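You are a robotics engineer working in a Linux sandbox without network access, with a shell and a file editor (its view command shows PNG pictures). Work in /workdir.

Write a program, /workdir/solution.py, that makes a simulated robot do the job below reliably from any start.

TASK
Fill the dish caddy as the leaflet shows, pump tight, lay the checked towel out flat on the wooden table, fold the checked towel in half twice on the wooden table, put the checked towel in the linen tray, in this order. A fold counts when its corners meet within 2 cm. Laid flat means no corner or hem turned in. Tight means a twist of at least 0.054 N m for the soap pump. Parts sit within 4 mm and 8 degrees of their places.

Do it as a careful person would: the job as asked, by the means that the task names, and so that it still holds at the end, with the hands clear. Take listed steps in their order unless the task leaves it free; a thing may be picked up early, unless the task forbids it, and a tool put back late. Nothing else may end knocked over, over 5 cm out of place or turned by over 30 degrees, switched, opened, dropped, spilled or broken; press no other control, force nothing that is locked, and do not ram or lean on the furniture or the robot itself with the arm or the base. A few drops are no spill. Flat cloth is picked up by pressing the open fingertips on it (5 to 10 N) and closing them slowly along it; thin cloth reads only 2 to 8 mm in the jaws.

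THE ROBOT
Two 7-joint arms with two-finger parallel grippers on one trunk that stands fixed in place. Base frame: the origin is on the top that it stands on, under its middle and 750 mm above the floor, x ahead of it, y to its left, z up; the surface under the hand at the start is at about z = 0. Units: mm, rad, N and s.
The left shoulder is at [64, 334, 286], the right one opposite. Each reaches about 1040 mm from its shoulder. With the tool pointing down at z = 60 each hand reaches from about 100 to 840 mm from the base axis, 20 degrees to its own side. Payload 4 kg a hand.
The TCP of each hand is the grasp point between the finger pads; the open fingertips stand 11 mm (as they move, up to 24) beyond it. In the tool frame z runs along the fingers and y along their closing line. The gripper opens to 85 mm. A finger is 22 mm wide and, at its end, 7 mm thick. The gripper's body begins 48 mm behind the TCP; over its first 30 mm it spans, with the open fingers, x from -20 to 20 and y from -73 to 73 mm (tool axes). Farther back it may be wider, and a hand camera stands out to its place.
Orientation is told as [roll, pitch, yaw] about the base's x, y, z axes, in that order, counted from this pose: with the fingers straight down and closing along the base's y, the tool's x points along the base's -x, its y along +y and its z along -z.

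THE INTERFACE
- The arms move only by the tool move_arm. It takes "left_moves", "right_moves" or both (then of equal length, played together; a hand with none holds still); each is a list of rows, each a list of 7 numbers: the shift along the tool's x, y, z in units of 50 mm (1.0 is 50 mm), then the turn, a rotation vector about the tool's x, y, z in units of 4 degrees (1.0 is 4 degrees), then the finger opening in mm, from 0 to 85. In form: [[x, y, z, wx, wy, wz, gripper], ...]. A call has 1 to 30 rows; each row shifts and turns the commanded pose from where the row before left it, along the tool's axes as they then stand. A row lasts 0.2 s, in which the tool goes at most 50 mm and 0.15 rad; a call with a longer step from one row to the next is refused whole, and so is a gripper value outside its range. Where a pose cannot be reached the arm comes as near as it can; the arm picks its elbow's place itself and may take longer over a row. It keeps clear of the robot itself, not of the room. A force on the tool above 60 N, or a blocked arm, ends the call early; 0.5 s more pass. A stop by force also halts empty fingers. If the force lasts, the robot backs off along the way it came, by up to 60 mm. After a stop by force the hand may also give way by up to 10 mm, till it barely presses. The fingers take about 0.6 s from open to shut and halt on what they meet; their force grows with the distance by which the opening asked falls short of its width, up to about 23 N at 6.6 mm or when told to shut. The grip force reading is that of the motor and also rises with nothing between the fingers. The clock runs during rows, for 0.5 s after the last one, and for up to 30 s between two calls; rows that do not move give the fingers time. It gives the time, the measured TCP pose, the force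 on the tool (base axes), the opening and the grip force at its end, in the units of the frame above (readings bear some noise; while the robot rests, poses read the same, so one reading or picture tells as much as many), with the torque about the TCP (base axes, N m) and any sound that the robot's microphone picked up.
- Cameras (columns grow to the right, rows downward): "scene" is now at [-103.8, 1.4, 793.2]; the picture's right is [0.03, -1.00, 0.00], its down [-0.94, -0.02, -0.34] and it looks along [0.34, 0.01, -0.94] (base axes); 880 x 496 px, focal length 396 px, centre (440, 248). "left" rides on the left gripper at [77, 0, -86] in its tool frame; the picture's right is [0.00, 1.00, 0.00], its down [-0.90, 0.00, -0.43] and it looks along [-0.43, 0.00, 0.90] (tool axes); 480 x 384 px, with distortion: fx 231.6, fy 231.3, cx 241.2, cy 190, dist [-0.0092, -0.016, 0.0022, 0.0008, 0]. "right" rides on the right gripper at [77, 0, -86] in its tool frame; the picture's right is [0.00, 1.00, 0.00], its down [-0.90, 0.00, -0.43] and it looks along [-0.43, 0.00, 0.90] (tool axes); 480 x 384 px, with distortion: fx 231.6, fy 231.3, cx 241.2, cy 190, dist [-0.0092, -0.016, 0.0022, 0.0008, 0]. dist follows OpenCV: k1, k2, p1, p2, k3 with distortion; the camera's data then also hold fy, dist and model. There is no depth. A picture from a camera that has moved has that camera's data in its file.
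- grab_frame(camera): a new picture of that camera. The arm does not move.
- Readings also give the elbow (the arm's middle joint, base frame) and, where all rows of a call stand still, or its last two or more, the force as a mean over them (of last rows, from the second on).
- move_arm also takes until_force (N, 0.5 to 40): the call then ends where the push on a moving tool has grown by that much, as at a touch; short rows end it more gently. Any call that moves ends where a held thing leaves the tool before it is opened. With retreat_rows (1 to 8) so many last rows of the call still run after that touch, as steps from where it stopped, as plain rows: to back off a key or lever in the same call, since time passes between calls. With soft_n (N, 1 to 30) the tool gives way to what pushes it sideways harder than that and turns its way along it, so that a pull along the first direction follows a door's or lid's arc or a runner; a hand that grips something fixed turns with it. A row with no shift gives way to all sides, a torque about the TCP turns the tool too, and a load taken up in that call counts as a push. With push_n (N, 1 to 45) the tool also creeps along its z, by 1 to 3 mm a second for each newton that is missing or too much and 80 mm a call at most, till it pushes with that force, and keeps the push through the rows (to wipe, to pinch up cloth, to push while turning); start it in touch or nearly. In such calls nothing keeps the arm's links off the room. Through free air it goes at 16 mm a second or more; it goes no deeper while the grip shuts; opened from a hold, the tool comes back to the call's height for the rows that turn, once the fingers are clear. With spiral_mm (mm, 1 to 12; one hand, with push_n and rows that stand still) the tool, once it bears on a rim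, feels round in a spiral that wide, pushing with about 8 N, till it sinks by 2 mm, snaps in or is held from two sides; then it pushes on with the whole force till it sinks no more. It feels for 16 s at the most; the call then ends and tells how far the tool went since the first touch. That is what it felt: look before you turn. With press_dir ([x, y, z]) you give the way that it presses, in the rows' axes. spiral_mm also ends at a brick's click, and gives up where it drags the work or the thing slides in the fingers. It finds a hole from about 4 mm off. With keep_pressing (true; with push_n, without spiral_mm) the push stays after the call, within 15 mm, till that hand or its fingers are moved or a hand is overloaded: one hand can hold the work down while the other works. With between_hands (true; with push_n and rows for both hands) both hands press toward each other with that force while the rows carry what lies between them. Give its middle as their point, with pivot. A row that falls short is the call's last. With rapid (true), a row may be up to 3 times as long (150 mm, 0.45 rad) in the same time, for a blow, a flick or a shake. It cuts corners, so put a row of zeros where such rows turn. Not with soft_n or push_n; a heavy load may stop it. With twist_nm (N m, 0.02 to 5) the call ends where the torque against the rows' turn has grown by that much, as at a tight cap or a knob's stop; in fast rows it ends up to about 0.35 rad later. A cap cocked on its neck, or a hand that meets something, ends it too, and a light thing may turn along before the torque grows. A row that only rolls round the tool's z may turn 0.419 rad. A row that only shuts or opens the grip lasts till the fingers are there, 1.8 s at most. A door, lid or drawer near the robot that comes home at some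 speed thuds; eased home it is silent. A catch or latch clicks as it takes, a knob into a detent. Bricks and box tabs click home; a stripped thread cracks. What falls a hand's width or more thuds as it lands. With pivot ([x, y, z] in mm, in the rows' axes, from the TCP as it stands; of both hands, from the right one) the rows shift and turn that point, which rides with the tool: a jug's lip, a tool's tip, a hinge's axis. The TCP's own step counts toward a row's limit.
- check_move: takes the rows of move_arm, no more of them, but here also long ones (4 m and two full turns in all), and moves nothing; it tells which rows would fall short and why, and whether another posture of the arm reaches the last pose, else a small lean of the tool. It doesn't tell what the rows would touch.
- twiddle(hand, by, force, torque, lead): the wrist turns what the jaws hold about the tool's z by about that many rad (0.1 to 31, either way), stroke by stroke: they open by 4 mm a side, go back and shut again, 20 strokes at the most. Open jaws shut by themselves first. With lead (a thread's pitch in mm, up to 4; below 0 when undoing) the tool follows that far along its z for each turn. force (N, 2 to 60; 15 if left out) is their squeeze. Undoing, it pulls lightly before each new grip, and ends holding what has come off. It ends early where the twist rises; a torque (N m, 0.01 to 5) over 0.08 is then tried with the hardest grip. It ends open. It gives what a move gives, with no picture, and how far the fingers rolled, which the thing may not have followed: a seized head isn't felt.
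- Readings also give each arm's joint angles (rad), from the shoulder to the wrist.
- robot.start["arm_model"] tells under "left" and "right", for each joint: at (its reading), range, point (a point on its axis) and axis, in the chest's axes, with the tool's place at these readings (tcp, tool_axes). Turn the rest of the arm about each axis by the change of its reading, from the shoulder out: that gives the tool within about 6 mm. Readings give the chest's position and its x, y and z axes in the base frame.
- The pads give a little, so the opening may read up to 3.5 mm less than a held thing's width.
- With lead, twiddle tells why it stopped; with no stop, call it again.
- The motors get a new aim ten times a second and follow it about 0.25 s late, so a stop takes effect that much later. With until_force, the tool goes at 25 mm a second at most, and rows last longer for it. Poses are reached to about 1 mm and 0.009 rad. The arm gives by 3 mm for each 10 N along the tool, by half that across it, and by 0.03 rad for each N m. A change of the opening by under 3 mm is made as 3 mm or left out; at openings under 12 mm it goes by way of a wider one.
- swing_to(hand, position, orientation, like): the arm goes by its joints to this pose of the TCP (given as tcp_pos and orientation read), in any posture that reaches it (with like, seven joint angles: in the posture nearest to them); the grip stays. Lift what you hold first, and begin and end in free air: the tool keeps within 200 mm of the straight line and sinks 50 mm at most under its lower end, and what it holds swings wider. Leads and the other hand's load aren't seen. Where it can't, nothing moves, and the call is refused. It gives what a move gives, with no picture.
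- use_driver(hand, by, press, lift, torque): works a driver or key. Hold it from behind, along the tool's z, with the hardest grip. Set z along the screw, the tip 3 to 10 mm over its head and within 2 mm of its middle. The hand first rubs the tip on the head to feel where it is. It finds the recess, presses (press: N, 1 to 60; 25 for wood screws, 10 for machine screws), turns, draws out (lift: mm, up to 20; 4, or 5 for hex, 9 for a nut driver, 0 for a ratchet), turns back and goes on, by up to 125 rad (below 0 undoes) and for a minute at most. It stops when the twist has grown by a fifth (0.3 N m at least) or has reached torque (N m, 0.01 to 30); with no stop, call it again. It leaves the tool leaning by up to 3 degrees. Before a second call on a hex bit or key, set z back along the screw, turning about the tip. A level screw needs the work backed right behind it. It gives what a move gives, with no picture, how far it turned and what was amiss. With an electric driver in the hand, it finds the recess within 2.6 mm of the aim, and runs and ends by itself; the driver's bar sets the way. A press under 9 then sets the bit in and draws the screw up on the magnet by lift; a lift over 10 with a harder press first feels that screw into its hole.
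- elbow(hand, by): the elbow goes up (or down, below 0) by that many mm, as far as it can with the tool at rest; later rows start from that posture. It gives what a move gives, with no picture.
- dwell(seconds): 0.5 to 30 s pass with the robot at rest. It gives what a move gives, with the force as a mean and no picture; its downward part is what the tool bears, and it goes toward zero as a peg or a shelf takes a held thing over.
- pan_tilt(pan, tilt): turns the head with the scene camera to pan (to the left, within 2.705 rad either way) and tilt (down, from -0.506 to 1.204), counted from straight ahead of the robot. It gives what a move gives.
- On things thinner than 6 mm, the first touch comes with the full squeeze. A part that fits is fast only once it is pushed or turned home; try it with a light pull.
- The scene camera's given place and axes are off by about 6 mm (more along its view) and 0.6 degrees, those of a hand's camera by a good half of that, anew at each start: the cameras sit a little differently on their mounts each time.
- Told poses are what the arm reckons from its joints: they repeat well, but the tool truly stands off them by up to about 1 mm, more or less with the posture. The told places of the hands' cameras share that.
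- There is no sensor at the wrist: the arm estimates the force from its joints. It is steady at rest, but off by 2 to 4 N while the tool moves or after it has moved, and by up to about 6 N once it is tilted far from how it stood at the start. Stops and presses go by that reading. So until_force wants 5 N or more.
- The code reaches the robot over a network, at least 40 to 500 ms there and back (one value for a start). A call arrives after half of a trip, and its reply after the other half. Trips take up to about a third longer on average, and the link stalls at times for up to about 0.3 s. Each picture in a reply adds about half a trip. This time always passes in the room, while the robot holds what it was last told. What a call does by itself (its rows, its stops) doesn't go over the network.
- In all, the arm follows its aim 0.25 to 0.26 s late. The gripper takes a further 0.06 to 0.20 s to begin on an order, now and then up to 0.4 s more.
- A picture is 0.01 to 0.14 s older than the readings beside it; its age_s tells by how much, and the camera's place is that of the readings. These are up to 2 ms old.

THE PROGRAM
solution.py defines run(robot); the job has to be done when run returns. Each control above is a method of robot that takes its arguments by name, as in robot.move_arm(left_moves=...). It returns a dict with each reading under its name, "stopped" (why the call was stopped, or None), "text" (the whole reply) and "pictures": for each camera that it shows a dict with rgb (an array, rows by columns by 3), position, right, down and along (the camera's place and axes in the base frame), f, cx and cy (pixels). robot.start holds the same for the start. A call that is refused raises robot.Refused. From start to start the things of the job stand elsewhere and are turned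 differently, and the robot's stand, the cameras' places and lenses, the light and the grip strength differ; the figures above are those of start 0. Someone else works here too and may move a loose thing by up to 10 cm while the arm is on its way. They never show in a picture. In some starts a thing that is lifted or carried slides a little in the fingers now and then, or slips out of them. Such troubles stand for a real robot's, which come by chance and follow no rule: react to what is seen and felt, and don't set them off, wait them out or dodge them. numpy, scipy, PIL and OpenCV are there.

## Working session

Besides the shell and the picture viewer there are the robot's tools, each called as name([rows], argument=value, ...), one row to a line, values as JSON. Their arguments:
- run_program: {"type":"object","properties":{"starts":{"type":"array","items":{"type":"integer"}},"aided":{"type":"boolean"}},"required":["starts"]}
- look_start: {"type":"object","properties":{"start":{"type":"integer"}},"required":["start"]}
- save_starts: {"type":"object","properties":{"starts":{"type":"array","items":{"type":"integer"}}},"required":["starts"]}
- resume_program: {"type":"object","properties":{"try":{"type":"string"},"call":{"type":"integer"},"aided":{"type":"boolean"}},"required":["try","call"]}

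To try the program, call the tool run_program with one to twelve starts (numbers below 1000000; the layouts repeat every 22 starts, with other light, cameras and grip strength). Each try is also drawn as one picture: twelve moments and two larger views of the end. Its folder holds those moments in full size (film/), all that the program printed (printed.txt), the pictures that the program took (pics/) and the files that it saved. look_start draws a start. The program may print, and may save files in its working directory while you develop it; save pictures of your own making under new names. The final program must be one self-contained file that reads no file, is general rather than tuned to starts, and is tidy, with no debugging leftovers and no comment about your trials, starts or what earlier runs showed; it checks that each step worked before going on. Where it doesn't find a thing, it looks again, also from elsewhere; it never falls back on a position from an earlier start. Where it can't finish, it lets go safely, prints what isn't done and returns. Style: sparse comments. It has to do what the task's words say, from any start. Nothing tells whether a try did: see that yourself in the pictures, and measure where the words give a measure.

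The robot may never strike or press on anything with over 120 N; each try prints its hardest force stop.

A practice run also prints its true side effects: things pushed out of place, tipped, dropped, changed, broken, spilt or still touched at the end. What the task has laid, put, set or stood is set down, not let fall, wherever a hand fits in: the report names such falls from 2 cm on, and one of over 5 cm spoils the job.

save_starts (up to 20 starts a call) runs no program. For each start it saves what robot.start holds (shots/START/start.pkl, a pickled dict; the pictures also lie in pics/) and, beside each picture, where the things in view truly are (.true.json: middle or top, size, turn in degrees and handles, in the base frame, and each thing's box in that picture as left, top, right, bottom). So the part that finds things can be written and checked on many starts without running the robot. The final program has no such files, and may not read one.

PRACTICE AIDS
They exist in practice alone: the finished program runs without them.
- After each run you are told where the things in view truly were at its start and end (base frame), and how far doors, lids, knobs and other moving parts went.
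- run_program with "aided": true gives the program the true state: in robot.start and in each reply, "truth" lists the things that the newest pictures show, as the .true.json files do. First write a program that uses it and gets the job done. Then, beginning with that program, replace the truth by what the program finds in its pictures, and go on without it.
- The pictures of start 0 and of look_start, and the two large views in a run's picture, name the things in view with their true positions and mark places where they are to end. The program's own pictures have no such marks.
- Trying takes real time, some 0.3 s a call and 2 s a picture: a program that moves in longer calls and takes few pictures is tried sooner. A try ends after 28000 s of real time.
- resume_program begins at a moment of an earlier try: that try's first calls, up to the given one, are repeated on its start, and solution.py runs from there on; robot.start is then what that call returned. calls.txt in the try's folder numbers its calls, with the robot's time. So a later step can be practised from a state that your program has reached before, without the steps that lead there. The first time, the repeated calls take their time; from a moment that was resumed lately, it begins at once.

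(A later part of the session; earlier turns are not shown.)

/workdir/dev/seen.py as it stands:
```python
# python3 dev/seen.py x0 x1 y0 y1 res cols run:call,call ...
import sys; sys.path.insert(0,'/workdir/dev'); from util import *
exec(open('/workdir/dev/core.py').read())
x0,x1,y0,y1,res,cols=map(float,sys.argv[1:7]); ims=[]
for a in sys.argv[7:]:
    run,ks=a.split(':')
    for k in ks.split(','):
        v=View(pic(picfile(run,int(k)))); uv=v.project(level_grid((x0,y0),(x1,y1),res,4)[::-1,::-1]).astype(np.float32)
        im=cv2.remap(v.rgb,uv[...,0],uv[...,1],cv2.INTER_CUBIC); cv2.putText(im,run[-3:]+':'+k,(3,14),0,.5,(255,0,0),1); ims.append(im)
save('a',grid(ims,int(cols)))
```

View /workdir/out/a.png

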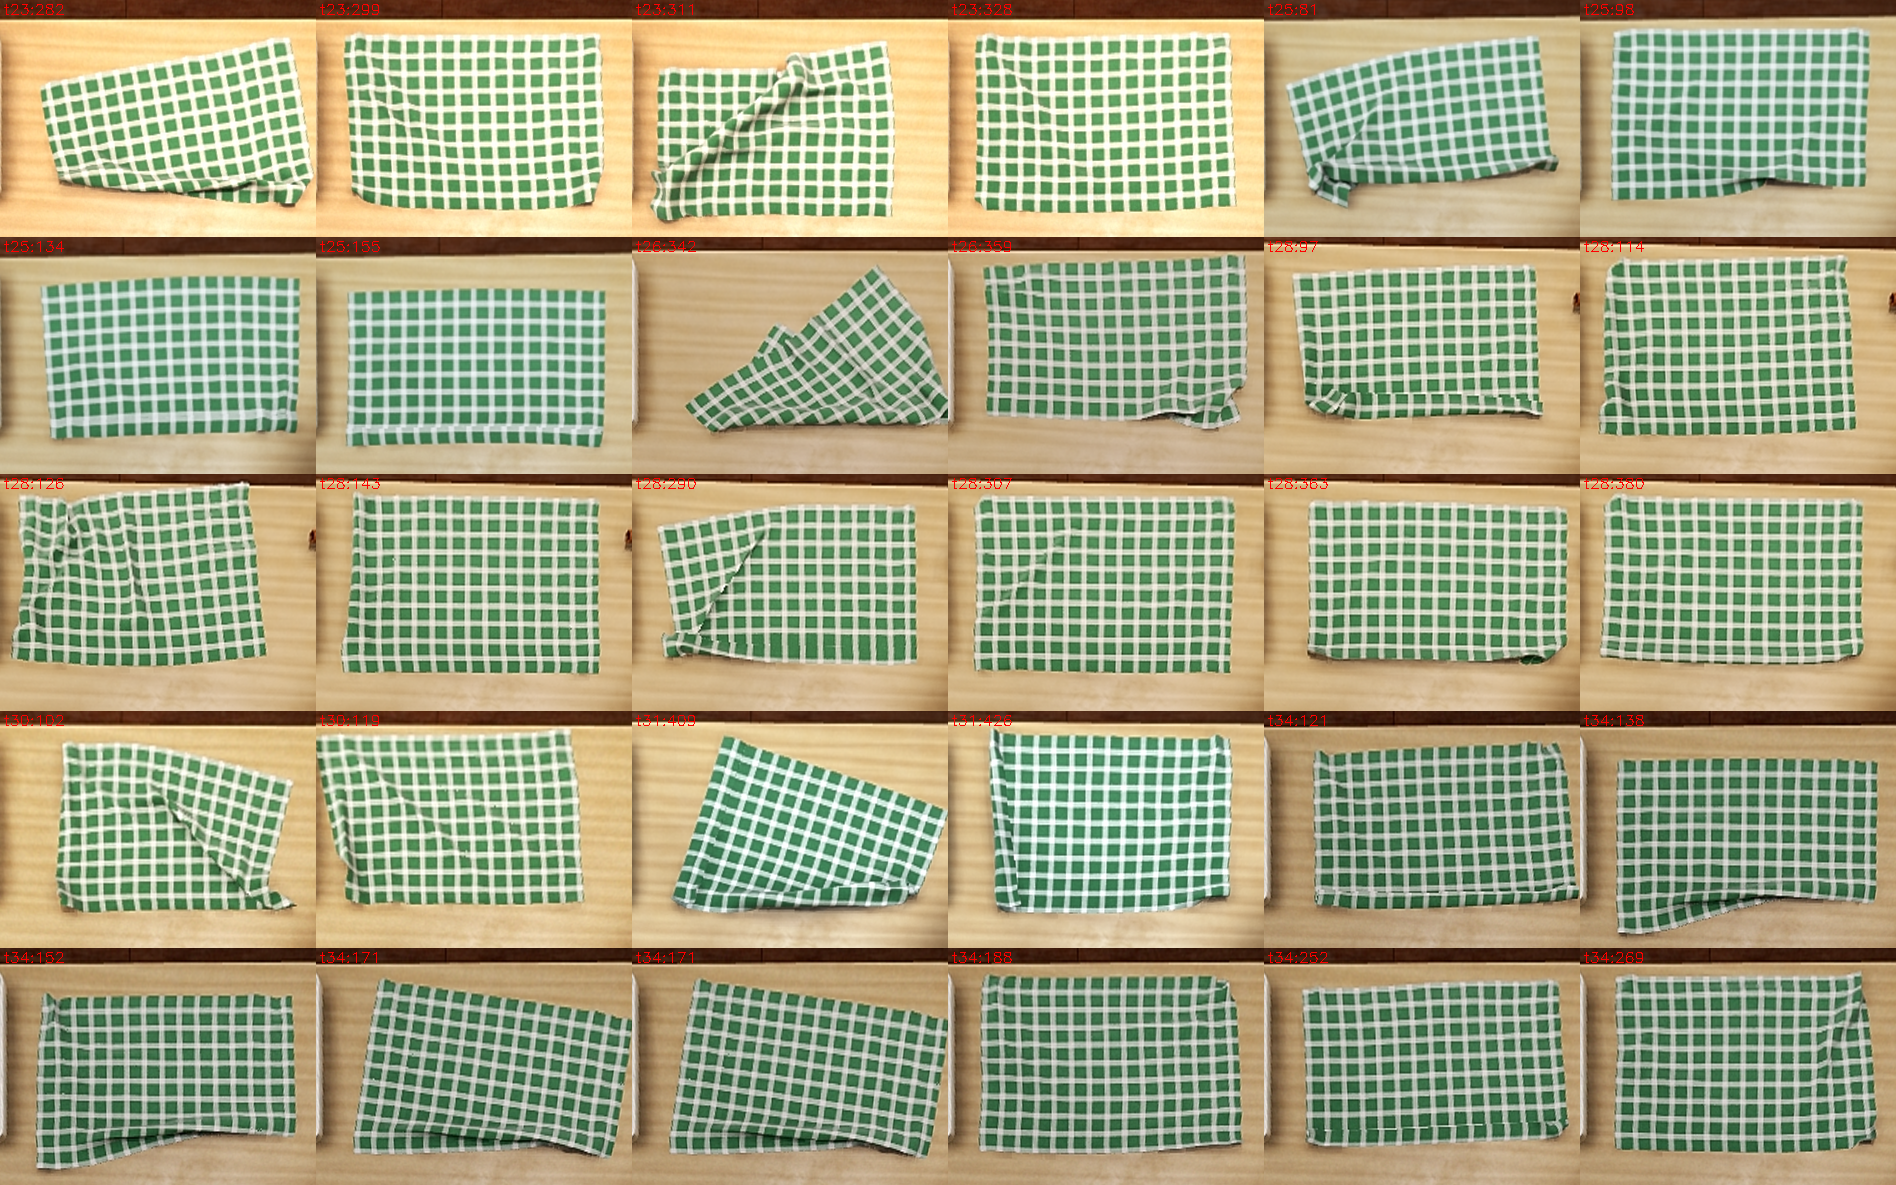

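```bash
cd /workdir; python3 dev/seen.py 210 470 -170 170 0.75 4 110_start19:388,624 110_start22:476 110_start25:581 110_start26:563 110_start27:414 110_start28:496 110_start32:525 110_start33:504 $(for r in 103_start22 103_start30 103_start32; do echo $r:$(grep -A40 ">> fold_again" runs/$r/log.txt | grep -m1 "^see" | sed 's/see #\([0-9]*\).*/\1/'); done)
```

```text
(no output)
```

View /workdir/out/a.png

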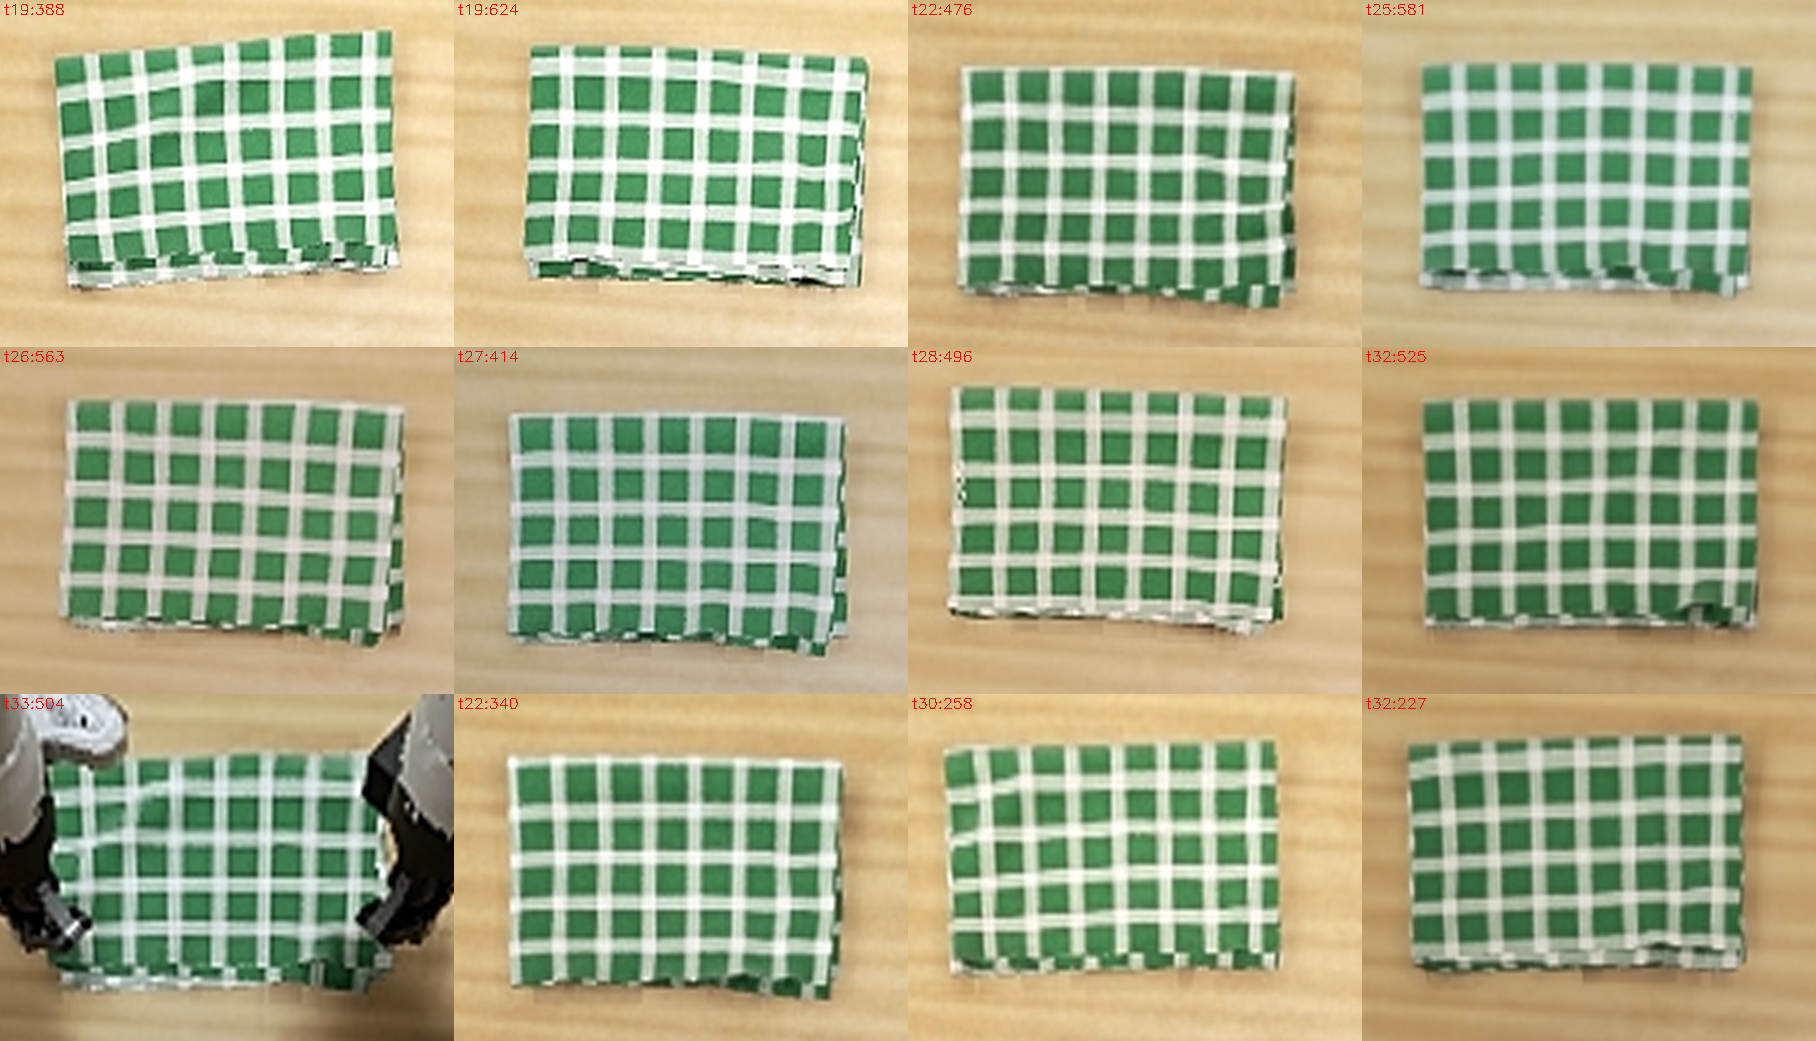

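```bash
cd /workdir; for s in 28 32 33; do echo == $s; sed -n '1,/CADDY done/p' runs/110_start$s/log.txt | grep -v "^  tw" | cut -c1-210 | awk '/soap flask|found pump/{p=1} p' | head -70; done
```

```text
== 28
found pump [ 363.2 -424.9   15.4] t91 s0.56
found drip cup [ 503.4 -613.2   22.5] t2 s0.64
found palm brush [ 462.  -517.6   40.7] t0 s0.65
took #29 drip cup w 53.8 41.8 held [-0.1 -0.1 22.3] [-155.5   90.5    0.3]
align #33 [-0.1  0.   0. ] [-0.  0.  0.] seat [ 258.7 -624.8   29. ] el 659.0 
align #35 [0.1 0.1 0.1] [-0. -0.  0.] seat [ 258.7 -624.8   29. ] el 654.1 
lower 0.5 [ 258.9 -624.3   51.9]
inspect #47 drip cup True [ 258.4 -625.5   29.7] t1 s0.56 [-0.2 -1.   0.7] yaw 0 caddy [ 258.6 -560.     0. ] 0.0
EMPTY 19.9 20.0 0.0
>> palm brush: the palm brush is not between the fingers
EMPTY 19.9 20.0 0.0
found flask [ 468.1 -383.9   22.9] t90 s0.53
found sponge [ 394.8 -588.6   35.3] t0 s0.64
found pump [ 363.2 -424.7   15.1] t92 s0.55
found palm brush [ 490.7 -559.1   39.9] t1 s0.66
took #80 palm brush w 31.6 41.6 held [-0.2  0.1 32. ] [166.1 -69.4   0.5]
align #84 [-0.   0.  -0.2] [-0.  0.  0.] seat [ 258.6 -624.5   51. ] el 677.0 
align #86 [ 0.   0.  -0.1] [ 0.   0.1 -0. ] seat [ 258.4 -624.6   51. ] el 671.9 
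lower -0.9 [ 257.6 -624.3   81.8]
inspect #96 palm brush True [ 258.2 -625.3   51.7] t0 s0.62 [-0.5 -0.8  0.7] yaw 0 caddy [ 258.8 -560.     0. ] -0.0
took #107 sponge w 44.5 5.7 held [-1.1  0.1 17.3] [ 127.  -127.3    0.1]
align #110 [0.6 0.  0.3] [-0.   0.1 -0. ] seat [ 258.8 -564.3   40. ] el 676.2 
align #112 [0.3 0.  0.1] [ 0.  0. -0.] seat [ 258.8 -564.3   40. ] el 670.0 
lower 0.7 [ 258.6 -564.7   58.3]
inspect #124 sponge True [ 258.2 -564.5   42. ] t0 s0.54 [-0.2 -1.7  2. ] yaw -0 caddy [ 258.4 -558.5    0. ] -0.2
took #135 flask w 46.0 42.2 held [10.4  0.1 26.3] [  -0.  -140.1    0.2]
align #139 [-0.6  0.2 -0.3] [ 0.1 -0.  -0.2] seat [ 258.7 -490.6   62.5] el 615.0 
align #141 [-0.3  0.3  0.4] [ 0.1 -0.1 -0.2] seat [ 258.7 -490.6   62.5] el 609.1 
lower 1.3 [ 268.6 -490.4   90.2]
inspect #151 flask True [ 259.5 -490.6   62.8] t1 s0.48 [0.8 0.  0.3] yaw 180 caddy [ 258.4 -558.5    0. ] -0.2
  MET [ 364.5 -424.5   42.9] [0.3 1.8 2.8] stopped in row 4 (ri
>> pump: the fingers met something on the way to the pump
EMPTY 39.4 39.0 0.1
  MET [ 364.3 -424.8   42.7] [0.2 0.7 1.9] stopped in row 4 (ri
>> pump: the fingers met something on the way to the pump
EMPTY 38.2 39.0 0.1
took #186 pump w 29.6 41.7 held [-0.3  0.  16.7] [31.1 86.1 31.3]
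lower 0.9 [ 456.  -627.4   39.9]
took #206 pump w 28.9 41.3 held [-0.2  0.  19. ] [147.5 -39.5 -68.6]
align #209 [-0.3  0.5 -0.4] [-0.2  0.   0.6] seat [ 388.9 -485.6   78.8] el 572.0 
align #211 [-0.1  0.4 -0.2] [-0.1  0.   0.3] seat [ 389.1 -485.6   78.8] el 564.0 
lower 0.5 [ 389.9 -500.6   90.5]
inspect #221 pump True [ 389.4 -485.4   79. ] t0 s0.61 [0.3 0.3 0.3] yaw 166 caddy [ 258.6 -559.     0. ] -0.2
took #229 pump w 29.6 41.7 held [-0.2  0.  19.4] [-169.2  -61.6    0.1]
align #232 [-0.5  0.1 -0.4] [0.  0.1 0. ] seat [ 259.8 -491.2  114. ] el 707.1 
align #234 [-0.3  0.  -0.3] [-0.   0.1  0. ] seat [ 259.9 -491.2  114. ] el 706.0 
lower 11.9 [ 259.7 -490.2  144.5]
align #238 [ 0.  -0.1  0.1] [-0.1 -0.   0. ] seat [ 259.9 -491.3  114. ] el 698.1 
lower 6.5 [ 260.5 -490.3  139.2]
align #242 [-0.1  0.1 -0. ] [0.1 0.  0. ] seat [ 259.9 -491.3  114. ] el 698.0 
lower 5.9 [ 261.8 -490.4  138.6]
lower 6.8 [ 260.3 -491.4  139.5]
lower 6.0 [ 262.4 -489.8  138.7]
lower 6.6 [ 262.7 -492.4  139.3]
lower -0.2 [ 260.2 -489.6  132.5]
inspect #259 pump True [ 258.2 -490.8  112.8] t2 s0.59 [-1.7  0.5 -1.2] yaw -6 caddy [ 258.6 -559.     0. ] -0.2
inspect #293 pump True [ 258.7 -491.2  106.7] t0 s0.55 [-1.2  0.2 -7.3] yaw -2 caddy [ 258.6 -559.     0. ] -0.2
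CADDY done #293 t610
== 32
found pump [ 328.  -546.8   24.6] t89 s0.68
found drip cup [ 484.  -679.2   20.8] t14 s0.64
found palm brush [ 532.7 -433.3   37.9] t16 s0.66
took #30 drip cup w 54.5 39.5 held [-0.4 -0.1 21.8] [  0.5 179.6   0.3]
align #34 [-0.1  0.1 -0. ] [-0. -0. -0.] seat [ 261.3 -624.2   29. ] el 656.1 
align #36 [0.8 0.1 0.6] [ 0. -0.  0.] seat [ 261.1 -624.2   29. ] el 650.9 
lower 16.2 [ 260.5 -624.8   67.6]
align #40 [0.5 0.1 0.2] [ 0.  -0.1  0. ] seat [ 261.2 -624.    29. ] el 651.0 
lower 14.7 [ 260.  -623.6   66.2]
lower 16.4 [ 260.4 -626.    67.9]
lower 13.9 [ 260.5 -622.8   65.4]
lower 15.7 [ 261.4 -624.7   67.2]
lower 15.8 [ 259.9 -625.2   67.3]
align #52 [-0.   0.1 -0.1] [-0.  -0.1  0. ] seat [ 261.3 -624.2   29. ] el 651.0 
lower 15.9 [ 261.3 -625.5   67.3]
lower 16.7 [ 261.2 -627.9   68.1]
lower 5.1 [ 261.2 -622.2   56.5]
lower 3.3 [ 261.  -623.6   54.7]
inspect #69 drip cup True [ 262.4 -624.8   30.7] t0 s0.63 [ 0.4 -0.2  1.7] yaw -89 caddy [ 261.6 -560.1    0. ] 0.4
took #81 palm brush w 31.7 39.4 held [ 0.  0. 33.] [178.3  23.9   0.5]
align #85 [ 0.1  0.1 -0.1] [0.  0.1 0. ] seat [ 261.6 -624.5   51. ] el 674.0 
align #87 [-0.   0.  -0.1] [0.  0.1 0. ] seat [ 261.6 -624.5   51. ] el 671.0 
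lower 1.1 [ 261.1 -624.2   84.9]
inspect #97 palm brush True [ 262. -625.   52.] t0 s0.62 [-0.1 -0.4  1. ] yaw 60 caddy [ 261.6 -560.1    0. ] 0.4
took #108 sponge w 41.9 7.9 held [ 0.6  0.  19.7] [-127.2 -127.3    0.1]
align #112 [-0.  0. -0.] [-0.  0. -0.] seat [ 261.7 -564.4   40. ] el 674.2 
align #114 [0.2 0.  0. ] [-0.  0.  0.] seat [ 261.6 -564.3   40. ] el 668.8 
lower -0.3 [ 261.5 -565.1   59.4]
inspect #126 sponge True [ 262.4 -565.    41. ] t0 s0.57 [ 0.6 -1.2  1. ] yaw 0 caddy [ 261.8 -559.5    0. ] 0.7
took #137 flask w 45.9 39.1 held [ 0.4 -0.  19.3] [-126.9  127.5    0.1]
align #141 [ 0.5 -0.   0.3] [-0.1 -0.1  0.1] seat [ 261.2 -491.5   62.5] el 695.0 
align #143 [0.1 0.1 3.9] [-0.1  0.1  0.1] seat [ 260.9 -491.5   62.5] el 691.0 
lower 1.5 [ 259.4 -490.8   87.5]
inspect #153 flask True [ 260.5 -490.7   63. ] t0 s0.52 [-0.4  0.7  0.5] yaw 90 caddy [ 261.8 -559.4    0. ] 0.7
  MET [ 334.7 -503.4   50.8] [ 0.4 -0.7  1. ] stopped in row 4 (ri
>> pump: the fingers met something on the way to the pump
EMPTY 13.5 14.0 0.1
  MET [ 335.8 -506.    59.1] [ 0.4 -0.2  0.4] stopped in row 3 (ri
>> pump: the fingers met something on the way to the pump
EMPTY 14.5 14.0 0.1
  MET [ 333.6 -503.2   49.1] [-0.8 -0.1  1.1] stopped in row 4 (ri
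>> pump: the fingers met something on the way to the pump
EMPTY 13.5 14.0 0.0
  MET [ 335.7 -506.6   58.6] [-0.1  0.2  1.1] stopped in row 3 (ri
>> pump: the fingers met something on the way to the pump
EMPTY 13.9 14.0 0.1
took #213 pump w 5.3 38.1 held [32.3  0.2 18.1] [121.7  11.  122.7]
lower -3.2 [ 435.  -648.5   53.6]
found pump [ 461.1 -630.8   21.9] t90 s0.69
took #240 pump w 28.7 38.9 held [-0.6 -0.  19.1] [  -0.1 -120.2   -0.1]
align #243 [ 0.4 -0.4  0.3] [ 0.1 -0.  -0.4] seat [ 391.3 -484.7   78.8] el 544.0 
align #245 [-0.2 -0.2 -0.1] [ 0. -0. -0.] seat [ 391.2 -484.8   78.8] el 534.9 
lower 8.8 [ 390.2 -501.2   96.9]
lower 1.0 [ 390.2 -501.8   89.1]
inspect #256 pump True [ 391.7 -485.6   77.8] t0 s0.60 [ 0.5 -0.8 -1. ] yaw 165 caddy [ 262.  -559.6    0. ] 0.7
took #264 pump w 29.7 39.1 held [-0.1  0.1 19.9] [179.   15.4   0.2]
align #267 [ 0.5 -0.2  0.3] [-0.1 -0.  -0.3] seat [ 260.6 -490.6  114. ] el 707.1 
align #269 [ 0.2 -0.2  0. ] [-0.2  0.  -0.2] seat [ 260.7 -490.7  114. ] el 706.0 
lower 11.8 [ 260.1 -490.9  146. ]
align #273 [ 0.1 -0.  -0.1] [-0.   0.1  0.1] seat [ 260.7 -490.8  114. ] el 700.9 
lower 3.6 [ 260.2 -491.9  137.8]
align #277 [0.4 0.1 0.3] [ 0.1 -0.   0.1] seat [ 260.7 -490.8  114. ] el 700.9 
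lower 2.7 [ 259.1 -491.3  137.2]
inspect #286 pump True [ 261.1 -490.1  115.2] t1 s0.52 [0.5 0.7 1.2] yaw -8 caddy [ 262.  -559.6    0. ] 0.7
inspect #319 pump True [ 261.9 -490.7  109.4] t1 s0.51 [ 1.2  0.1 -4.6] yaw -4 caddy [ 262.  -559.6    0. ] 0.7
CADDY done #319 t700
== 33
found pump [ 361.1 -387.6   15.5] t90 s0.59
found drip cup [ 479.3 -604.8   22.1] t1 s0.66
found palm brush [ 345.4 -615.8   42.1] t0 s0.59
took #29 drip cup w 54.3 26.8 held [-0.1  0.1 22.6] [  89.6 -155.9    0.2]
align #33 [-0.2 -0.  -0.2] [-0.  -0.1  0. ] seat [ 260.3 -575.    29. ] el 669.9 
align #35 [-0.1 -0.1 -0. ] [ 0.  -0.1  0. ] seat [ 260.3 -575.    29. ] el 663.9 
lower -0.5 [ 260.8 -574.7   50.9]
inspect #47 drip cup True [ 261.4 -575.9   29.9] t1 s0.60 [ 0.9 -0.7  0.9] yaw -0 caddy [ 260.7 -510.7   -0. ] -0.2
took #59 palm brush w 31.9 26.8 held [ 0.  -0.1 33.1] [-173.7  -46.4   -0.3]
align #62 [-0.1  0.1 -0.1] [-0.   0.1 -0. ] seat [ 260.3 -575.2   51. ] el 682.0 
align #64 [-0.2  0.  -0.2] [0.  0.1 0. ] seat [ 260.2 -575.    51. ] el 678.0 
lower 1.7 [ 260.5 -574.8   85.4]
inspect #74 palm brush True [ 260.5 -575.9   51.7] t0 s0.60 [ 0.3 -0.8  0.7] yaw -1 caddy [ 260.4 -510.7   -0. ] -0.2
took #85 sponge w 44.8 6.3 held [-0.3  0.1 19.8] [127.1 127.3  -0.5]
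align #90 [0.3 0.1 0.2] [-0.  0. -0.] seat [ 260.6 -515.2   40. ] el 681.0 
align #92 [0.3 0.1 0.2] [-0.  0. -0.] seat [ 260.7 -515.2   40. ] el 676.0 
lower 1.5 [ 259.6 -514.8   61.6]
inspect #105 sponge True [ 261.  -515.5   41.6] t0 s0.62 [ 0.5 -1.   1.6] yaw -0 caddy [ 260.5 -510.3   -0. ] 0.1
took #116 flask w 46.0 27.5 held [ 2.9  0.  19.6] [179.2   0.1 -15.7]
align #120 [-0.3  0.1  0.1] [ 0.1 -0.1 -0. ] seat [ 260.3 -442.3   62.5] el 681.8 
align #122 [ 0.   0.3 -0.1] [-0.2  0.1  0.3] seat [ 260.3 -442.3   62.5] el 677.9 
lower -0.6 [ 260.5 -442.    81.6]
inspect #132 flask True [ 259.5 -442.2   62. ] t0 s0.52 [-0.9  0.1 -0.5] yaw 1 caddy [ 260.5 -510.2   -0. ] 0.1
took #144 pump w 29.6 27.3 held [-1.1  0.  16.9] [ -7.7 -89.9   7.8]
  #147 STOP swing_to was refused: it found no way th [85.1, 29.6]
  #156 t240 elbow {'hand': 'right', 'by': 98.62} r[ 423.1 -560.1  299.7] F[-0.3  0.8 -1.6] w29.6/27.3  right hand out of reach, approached as far as the arm can: row 1
  SHORT #159 r goal[ 462.4 -585.2  141. ] at[ 439.1 -568.9  235.2] dR0.72 q[-3.1 -0.9 -1.6  1.5 -0.9  1.7 -1.7] ['right hand out of reach, approached as far as the arm can: row 5 (row 5: joint 1 at its end (1 i
>> pump: the right hand fell short of its goal
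  #161 t246 elbow {'hand': 'right', 'by': 123.89} r[ 439.3 -568.5  254.9] F[-0.9  0.2  0.3] w29.6/26.9  right hand out of reach, approached as far as the arm can: row 1
lower -0.5 [ 362.4 -382.5   31.3]
  #174 t285 swing_to {'hand': 'right'} r[ 361.  -364.   330.6] F[ 0.   0.2 -1.2] w85.1/0.0 
took #183 pump w 29.6 27.2 held [-0.5  0.  16.9] [-121.9   10.3 -122.2]
lower -3.6 [ 463.7 -583.4   50.9]
found pump [ 457.4 -576.8   22.2] t90 s0.68
  #203 t340 elbow {'hand': 'right', 'by': 94.13} r[ 504.4 -543.9  159.6] F[-1.7 -2.4 -1.7] w84.7/0.0 
took #211 pump w 28.9 26.8 held [ 0.9  0.1 18.5] [  22.4 -128.2  -10.1]
align #214 [ 0.1 -0.5 -0. ] [ 0.2 -0.  -0.8] seat [ 390.7 -435.9   78.8] el 592.1 
align #216 [-0.1 -0.1 -0.1] [-0.   0.   0.1] seat [ 390.6 -435.7   78.8] el 584.1 
lower 0.6 [ 390.8 -449.2   91.9]
inspect #226 pump True [ 390.4 -436.1   78.4] t1 s0.65 [-0.1 -0.4 -0.4] yaw 169 caddy [ 260. -510.   -0.] 0.0
took #235 pump w 29.6 27.2 held [ 0.6 -0.  18.6] [-177.2   31.2    0.2]
align #238 [0.5 0.1 0.4] [ 0.  -0.1  0.1] seat [ 259.4 -442.   114. ] el 705.9 
align #240 [0.2 0.1 0.2] [ 0.  -0.1  0.1] seat [ 259.6 -442.   114. ] el 705.9 
lower 12.3 [ 258.  -441.6  145.5]
align #244 [0.1 0.1 0.1] [ 0.  -0.   0.1] seat [ 259.5 -442.   114. ] el 705.2 
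lower 3.7 [ 258.5 -441.5  137. ]
align #248 [-0.1 -0.  -0. ] [-0.  -4.  -0.1] seat [ 259.4 -442.1  114. ] el 705.0 
lower 3.0 [ 257.5 -441.1  136.2]
inspect #257 pump True [ 260.1 -441.7  115.8] t1 s0.50 [0.6 0.3 1.8] yaw -11 caddy [ 260. -510.   -0.] 0.0
inspect #292 pump True [ 260.7 -441.9  109.3] t1 s0.52 [ 1.3  0.1 -4.7] yaw -10 caddy [ 260. -510.   -0.] 0.0
CADDY done #292 t565
```

```bash
cd /workdir; cat dev/caddy.py
```

```text
# ---------------------------------------------------------------- filling the caddy

SURE = 0.36
TRIES = 14
THREAD, PITCH, TWIST = 4 * math.pi, 3.0, 0.078
OVERVIEW = [((170, 30, 30), 1.57, 330, -0.2), ((160, 0, 30), 2.3, 330, 0.1), ((180, 0, 30), 3.14, 300, 0.2),
            ((160, 0, 30), 4.71, 330, 0.3)]
CLOSE_UP = [((0, 0, 30), 3.14, 210, 0.1), ((0, 0, 30), 1.9, 230, 0.1)]


class Caddy:
    """Finds the caddy and its parts and puts them together with the right hand."""

    def __init__(self, rig):
        self.rig, self.hand, self.arm = rig, "right", rig.arm["right"]
        self.station = self.caddy = self.post = None
        self.things, self.done, self.failed, self.opening = {}, [], [], OPEN

    def others(self, part):
        return [*(Thing(shape, self.station.p, self.station.R) for shape in (SURROUNDINGS, BOARD)), self.caddy,
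                *(thing for name, thing in self.things.items() if name != part.name)]

    def screens(self, part):
        return self.others(part)[1:]

    def track_caddy(self, views, spread, extra=()):
        screens = [self.things[name] for name in self.things if name in self.done] + list(extra)
        caddy = refine(self.caddy, views, screens, (spread, spread, 0.01, 0.01, 0.01, 10 * spread))
        if caddy.score > SURE * 0.8:
            self.caddy = caddy

    def views(self, looks, shift=(0, 0, 0)):
        views = []
        for target, yaw, distance, slant in looks:
            for lean in (0, -0.25, 0.25):
                p, R = eye(self.station.world(vec(*target) + shift), yaw, distance, slant + lean)
                if self.arm.solve(p, R)[1] > 0.07 and hand_room(p, R, [OPEN], self.others(CUP)) > 12:
                    self.rig.fly({self.hand: (p, R)}, 160)
                    views.append(self.rig.look(self.hand))
                    break
        return views

    def find_station(self):
        """Finds the board, then fits it and the hand camera's true mount to a round of pictures."""
        rig = self.rig
        for y, yaw in ((-520, 1.57), (-560, 2.8), (-350, 2.4), (-680, 1.3)):
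            rig.fly({self.hand: eye(vec(390, y, 0), yaw, 420, -0.1)}, 300)
            view = rig.look(self.hand)
            guesses = Evidence([view], (120, y - 220), (560, y + 220), STATION.tones, 4, 76).guesses(
                STATION, [(np.eye(3), turns(360, 5), [0])], 3)
            self.station = max((refine(g, [view], spread=(15, 15, 0.01, 0.01, 0.01, 80)) for g in guesses),
                               key=lambda t: t.score)
            if self.station.score < 0.25:
                continue
            self.caddy = Thing(CADDY, self.station.p, self.station.R)
            guess, views = self.station, self.views(OVERVIEW + CLOSE_UP)

            def place(x):
                rig.offset[self.hand] = x[6:]
                for v in views:
                    v.mount(x[6:])
                return guess.nudged(x)

            self.station = settle(place, (15, 15, 0.01, 0.01, 0.01, 40, 3, 3, 4, 6, 6, 6), views,
                                  reaches=(16, 12, 8, 6, 4, 3, 2, 1.5))
            if self.station.score > SURE:
                self.caddy, self.post = (Thing(shape, self.station.p, self.station.R) for shape in (CADDY, POST))
                self.track_caddy(views, 3)
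                return views[:len(OVERVIEW)]
        raise Failed("the caddy was not found")

    def search(self, part, evidence, views):
        screens = self.screens(part)
        found = [refine(guess, views, screens) for guess in evidence.guesses(part.shape, part.rests, 8)]
        if part is PUMP:
            best = max(found, key=lambda t: t.score)
            found += [refine(Thing(part.shape, best.p, best.R @ rz(a)), views, screens) for a in turns(360, 45)]
        if part.name in self.things:
            found += [refine(guess, views, screens) for guess in [self.things[part.name], *self.jams(part)]]
        free = [t for t in found if room(t.world(np.vstack(part.shape.cores)), screens) > -2 or
                norm(t.p - self.seat(part).p) < 30]
        best = max(free, key=lambda t: t.score, default=None)
        if best and part in (SPONGE, FLASK):
            face = max((*best.R.T, *-best.R.T), key=lambda way: way[2])
            level = refine(Thing(part.shape, best.p, rot(np.cross(face, UP)) @ best.R), views, screens, (4, 4, 4, 1, 1, 60))
            return level if face[2] > 0.98 and level.score > best.score - 0.05 else best
        return best

    def survey(self, views=None):
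        """Finds every part that is not yet in the caddy, looking farther afield for those that are missing."""
        wanted = [part for part in (FLASK, SPONGE, PUMP, CUP, BRUSH) if part.name not in self.done]
        if views is None:
            views = self.views(OVERVIEW[:1])
            if all(p.name in self.things and refine(self.things[p.name], views, self.screens(p),
                                                    (1, 1, 1, 20, 20, 20)).score > SURE for p in wanted):
                return
            views += self.views(OVERVIEW[1:])
        for shift in ((0, 0, 0), (-110, 0, 0), (30, 190, 0), (0, -150, 0), (60, 0, 0), (-60, 330, 0)):
            if any(shift):
                views = self.views(OVERVIEW, shift)
            middle = self.station.world(vec(165, 10, 0) + shift)
            evidence = Evidence(views, middle - (190, 240, 0), middle + (190, 240, 0),
                                {tone for part in wanted for tone in part.shape.tones}, top=150)
            for part in list(wanted):
                thing = self.search(part, evidence, views)
                self.things.pop(part.name, None)
                if thing and thing.score > SURE:
                    self.things[part.name] = thing
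                    wanted.remove(part)
            if not wanted:
                return
        if any(part is self.next_part() for part in wanted):
            raise Failed(f"the {self.next_part().name} was not found")

    def next_part(self):
        return next(part for part in PARTS if part.name not in self.done)

    def seat(self, part):
        base = self.post if part is PARKED_PUMP else self.caddy
        p = base.world(part.seat)
        if part is PUMP and FLASK.name in self.things:
            p = at_height(self.things[FLASK.name].world(48 * UP), p[2])
        return Thing(part.shape, p, base.R)

    def jams(self, part):
        """Ways in which a part may stick askew in its seat."""
        seat = self.seat(part)
        return [Thing(part.shape, seat.p + rise * UP + 30 * tilt * way, rot(tilt * np.cross(UP, way)) @ seat.R)
                for rise, tilt in ((9, 0.17), (11, 0.27), (14, 0.37)) for way in (*seat.R.T[:2], *-seat.R.T[:2])]

    def seated(self, part, thing):
        seat = self.seat(part)
        off = thing.p - seat.p
        tilt = min(thing.tilt(), math.pi - thing.tilt()) if part is SPONGE else thing.tilt()
        if part.name == PUMP.name:
            return norm(off[:2]) < 5 and -18 < off[2] < 8 and tilt < 0.2
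        return norm(off[:2]) < 3.2 and abs(off[2]) < 4.5 and tilt < 0.1

    def align(self, part, held):
        """One picture shows both the held part and its seat. Returns the part's pose in the tool's frame."""
        rig = self.rig
        if not self.holding():
            raise Slipped(f"the {part.name} has left the fingers")
        tool, view = Thing(None, *rig.pose(self.hand)), rig.look(self.hand)
        if part is SPONGE:
            size = np.where(np.abs(held.R[1]) > 0.7, rig.width(self.hand), SPONGE_SIZE)
            held = Thing(Shape([(pillow(size, 3.5), "pink")]), held.p, held.R)
        fits = [settle(lambda x: guess.nudged(x).on(tool), (1.5, 0.7, 1.5, 15, 15, 25), [view], self.screens(part),
                       (6, 4, 3, 2, 1.5))
                for guess in (held.nudged(np.r_[-sag * UP @ tool.R, 0, turn, 0])
                              for sag, turn in ((0, 0), (4, 0), (8, 0), (12, 0), (0, 70), (0, -70), (0, 150), (0, -150)))]
        best = max(fits, key=lambda t: t.score + 0.08 * (t is fits[0]))
        if best.score < 0.25:
            return Thing(part.shape, held.p, held.R)
        if part is PUMP:
            self.things[FLASK.name] = refine(self.things[FLASK.name], [view], [self.caddy, best], (1, 1, 0.3, 3, 3, 10))
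        elif part is PARKED_PUMP:
            self.post = refine(self.post, [view], [best], (0.8, 0.8, 0.3, 0.1, 0.1, 0.1))
        else:
            self.track_caddy([view], 0.8, [best])
        return Thing(part.shape, best.p, best.R).within(tool)

    def holding(self):
        asked, squeeze = self.rig.grip[self.hand], self.rig.now[self.hand + "_grip_force"]
        return self.rig.width(self.hand) > asked + 1.5 or (asked > 5 and squeeze > 2)

    def shut(self, opening, width):
        """Closes the fingers slowly on something of this width."""
        rig, firm = self.rig, max(min(width - 12, 0.66 * width), 0)
        widths = [*np.arange(opening - 4, max(width - 8, 0), -4), firm]
        with contextlib.suppress(Slipped):
            rig.trace({self.hand: [rig.pose(self.hand)] * len(widths)}, widths)
        for rows in (3, 1):
            with contextlib.suppress(Slipped):
                rig.trace({self.hand: [rig.pose(self.hand)] * rows}, [firm] * rows)

    def take(self, part, start, grasp, opening):
        """Looks once more from close by, and grips. Returns the part's pose in the tool's frame."""
        rig, hand = self.rig, self.hand
        R = start.R @ grasp.R
        rig.fly({hand: (start.world(grasp.p) - 70 * R[:, 2], R)}, 160)
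        start = refine(start, [rig.look(hand)], self.screens(part), (6, 6, 1.2, 25, 25, 100))
        if start.score < SURE * 0.85:
            raise Failed(f"the {part.name} is not where it was")
        p, R = start.world(grasp.p), start.R @ grasp.R
        self.opening = min(opening, OPEN)
        rig.set_grip([hand], self.opening)
        rig.move({hand: (p - 38 * R[:, 2], R)})
        if rig.move({hand: (p, R)}, step=10, until_force=11) and norm(rig.pos(hand) - p) > 3.5:
            raise Failed(f"the fingers met something on the way to the {part.name}")
        self.shut(self.opening, grasp.width)
        if not self.holding() or rig.width(hand) > grasp.width + 4:
            raise Failed(f"the {part.name} is not between the fingers")
        held = Thing(part.shape, start.p, start.R).within(Thing(None, *rig.pose(hand)))
        return held.nudged(vec(0, -held.world(grasp.p @ UP * UP)[1], 0, 0, 0, 0))

    def tool_for(self, held, end, above=0.0):
        R = end.R @ held.R.T
        return end.p + above * UP - R @ held.p, R

    def carry(self, part, held, goal):
        """To the goal, no higher than the things on the way ask for."""
        rig, start = self.rig, self.rig.pose(self.hand)
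        cloud = np.vstack([hand_cloud(round(rig.width(self.hand)))[::3], held.world(held.shape.point[::3])])
        laps = rig.route(self.hand, goal)[1]

        def clears(height):
            ends = [(at_height(p, max(p[2], height)), R) for p, R in (start, goal)]
            way = blend(*ends, np.linspace(0, 1, 30), laps)[0]
            return all(room(p + cloud @ R.T, self.others(part)) > 11 for p, R in way)

        rig.fly({self.hand: goal}, next(filter(clears, range(int(start[0][2]) + 20, 260, 15)), 260))

    def lower(self, held, end, to=-3, rims=(), force=6):
        """Straight down, gently where it may touch. Returns how far above the end the held thing stopped."""
        p, R = self.tool_for(held, end)
        heights = [self.rig.pos(self.hand)[2] - p[2]]
        while heights[-1] > to:
            slow = any(-3 < heights[-1] - rim < 8 for rim in (0, *rims))
            heights.append(max(heights[-1] - (2 if slow else 5), to))
        self.rig.trace({self.hand: [(p + h * UP, R) for h in heights]}, until_force=force)
        return self.rig.pos(self.hand)[2] - p[2]

    def dip(self, held, end):
        """Brings the sponge's lower edges into the slot one after the other: caught on the rim, it would turn in the jaws."""
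        rig, rim = self.rig, SPONGE.rims[0]
        across = unit(np.cross(end.R @ held.R[1], UP))
        half = np.abs(across @ end.R) @ SPONGE_SIZE / 2

        def pose(way, inset, height, tilt):
            edge = half * way - SPONGE_SIZE[2] / 2 * UP
            R = rot(tilt * 4 / half * np.cross(UP, way))
            return self.tool_for(held, Thing(None, end.p + edge - inset * way - R @ edge, R @ end.R), rim + height)

        way = max((across, -across), key=lambda way: 3 * way @ self.caddy.R[:, 1] +
                  min(hand_room(*pose(way, -2, -6, 1), [round(rig.width(self.hand))], self.others(SPONGE)), 6))
        stops = (4, 4, 1), (4, 0, 1), (4, -3, 1), (4, -6, 1), (1, -6, 1), (-1, -6, 1), (-2, -6, 0.75), (-2, -6, 0.5)
        rig.move({self.hand: pose(way, *stops[0])}, step=8)
        rig.trace({self.hand: [pose(way, *stop) for stop in (*stops, (-2, -6, 0.25), (-2, -6, 0), (-1, -8, 0), (0, -10, 0))]})

    def insert(self, part, held, turn):
        """Past each rim in turn: by eye at first, then by feel. Returns whether the part went in, and how it is held."""
        rig, hand = self.rig, self.hand

        def end(across=0.0, along=0.0, swing=0.0):
            seat = self.seat(part)
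            jaws = unit(at_height(seat.R @ turn @ held.R[1], 0))
            return Thing(part.shape, seat.p + along * jaws + across * np.cross(jaws, UP), rot(swing * jaws) @ seat.R @ turn)

        self.carry(part, held, self.tool_for(held, end(), part.rims[0] + 16))
        held = self.align(part, held)
        for rim, to in zip(part.rims, [r + 6 for r in part.rims[1:]] + [-3]):
            for attempt, grope in enumerate(part.gropes):
                if attempt == 0 or (not any(grope) and part is not PARKED_PUMP):
                    rig.move({hand: self.tool_for(held, end(), rim + 4)}, step=12)
                    held = self.align(part, held)
                p, R = self.tool_for(held, end(*grope), rim + 3)
                if hand_room(p - (rim + 3) * UP, R, [round(rig.width(hand))], self.others(part)) < -3:
                    return False, held
                rig.move({hand: (p, R)}, step=12)
                if part is SPONGE and rig.width(hand) > 30:
                    self.dip(held, end())
                short = self.lower(held, end(*grope), to, [rim])
                if max(to, 0) + 3.5 < short < rim - 6:
                    short = self.lower(held, end(*grope), to, force=12)
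                if short < max(to, 0) + 3.5:
                    break
            else:
                return False, held
        return True, held

    def let_go(self, width):
        rig, hand = self.rig, self.hand
        rig.trace({hand: [rig.pose(hand)] * 4}, [min(width + more, OPEN) for more in (0, 5, 10, 10)])
        rig.shift([hand], -55 * rig.axes(hand)[:, 2], step=20)
        rig.set_grip([hand], OPEN)

    def set_down(self, part, held, end):
        self.carry(part, held, self.tool_for(held, end, 18))
        self.lower(held, end)
        return True, held

    def move_part(self, part):
        """One pick and place: into the seat, to a spot with more room, or back. Returns whether it was the seat."""
        (start, grasp, opening, end), direct = plan_part(
            self.arm, part, self.things[part.name], self.seat(part), self.station, self.others(part), self.failed)
        self.failed.append(start.R @ grasp.R)
        taken, placed = self.take(part, start, grasp, opening), False
        try:
            placed, held = self.insert(part, taken, self.seat(part).R.T @ end.R) if direct else self.set_down(part, taken, end)
        except Slipped:
            raise
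        except Failed as why:
            print(f"{part.name}: {why}")
        if not placed:
            held = self.set_down(part, taken, start)[1]
        self.things[part.name] = held.on(Thing(None, *self.rig.pose(self.hand)))
        self.let_go(grasp.width)
        if placed:
            self.failed = []
        return placed and direct

    def inspect(self, part):
        """Whether the part sits in its place, by two close looks."""
        target = self.station.own(self.seat(part).p)
        views = self.views([(target, yaw, 215, slant) for yaw, slant in ((3.14, 0.25), (1.7, 0.1))])
        self.track_caddy(views, 5, [self.things[part.name]])
        guesses = [self.things[part.name], *self.jams(part)]
        if part.name == PUMP.name:
            guesses = [Thing(STANDING_PUMP, guesses[0].p, rz(a)) for a in turns(360, 12)]
        for _ in range(2):
            thing = max((refine(guess, views, self.screens(part), (4, 4, 4, 50, 50, 120)) for guess in guesses),
                        key=lambda t: t.score)
            guesses, self.things[part.name] = [thing], thing
        return thing.score > SURE * 0.8 and self.seated(part, thing)

    def screw(self):
        """Turns the pump down by its collar, the nozzle between the fingers, till it is tight."""
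        rig, hand, pump = self.rig, self.hand, self.things[PUMP.name]
        lowest = heading(pump.p - self.arm.point[0]) + 0.3
        yaw = lowest + 5.7 - (lowest + 5.7 - heading(pump.R[:, 0])) % math.pi
        rig.fly({hand: (pump.p + 75 * UP, down(yaw))}, 190)
        if rig.move({hand: (pump.p + 17.5 * UP, down(yaw))}, step=12, until_force=11):
            raise Failed("the fingers met something on the way to the collar")
        turned, tight = 0.0, False
        while not tight and turned < THREAD + 4:
            stroke = float(np.clip(THREAD - 0.5 - turned, 0.15, 1))
            if yaw - stroke < lowest + 0.2:
                rig.set_grip([hand], OPEN)
                yaw += math.pi
                rig.move({hand: (at_height(pump.p, rig.pos(hand)[2]), down(yaw))})
            tight = "twist" in (rig.call("twiddle", hand=hand, by=stroke, lead=PITCH, torque=TWIST) or "")
            rig.grip[hand] = rig.width(hand)
            if not 26 < rig.width(hand) < 55:
                raise Failed("the collar was not between the fingers")
            turned += rig.now["fingers rolled"]
            yaw += wrap(heading(-rig.axes(hand)[:, 0]) - yaw)
        if tight:
            self.shut(45, 30)
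            rig.trace({hand: [(rig.pos(hand), down(yaw - a)) for a in (0.03, 0.06, 0.085, 0.085)]})
        self.things[PUMP.name] = Thing(pump.shape, rig.pos(hand) - 17.5 * UP, pump.R)
        rig.set_grip([hand], OPEN)
        rig.shift([hand], 60 * UP)
        return tight and self.inspect(PUMP) and self.things[PUMP.name].p[2] < self.seat(PUMP).p[2] - 3

    def back_off(self):
        """Frees the hand; what it still holds is first lowered onto whatever is below."""
        rig, hand = self.rig, self.hand
        with contextlib.suppress(Failed):
            if self.holding() and rig.pos(hand)[2] > 40:
                rig.shift([hand], (20 - rig.pos(hand)[2]) * UP, step=10, until_force=7)
        with contextlib.suppress(Failed):
            rig.set_grip([hand], min(max(rig.width(hand), self.opening), OPEN))
        with contextlib.suppress(Failed):
            if rig.pos(hand)[2] < 150:
                rig.shift([hand], -50 * rig.axes(hand)[:, 2], step=20, until_force=30)
            rig.set_grip([hand], OPEN)

    def put(self, part):
        """One attempt at a part. Returns whether it then sits in its place."""
        def there(stage):
            return part.name in self.things and self.seated(stage, self.things[part.name]) and self.inspect(stage)

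        if not there(part):
            if not (part is PUMP and there(PARKED_PUMP)):
                self.survey()
                if part is PUMP and self.things[part.name].tilt() > 0.3:
                    if not (self.move_part(PARKED_PUMP) and there(PARKED_PUMP)):
                        return False
            if not ((self.seated(part, self.things[part.name]) or self.move_part(part)) and self.inspect(part)):
                return False
        return part is not PUMP or self.screw()

    def fill(self):
        self.survey(self.find_station())
        for part in PARTS:
            for _ in range(TRIES):
                try:
                    if self.put(part):
                        self.done.append(part.name)
                        self.failed = []
                        break
                except TROUBLE as why:
                    print(f"{part.name}: {why}")
                    self.back_off()
            else:
                raise Failed(f"the {part.name} could not be put in its place")
```

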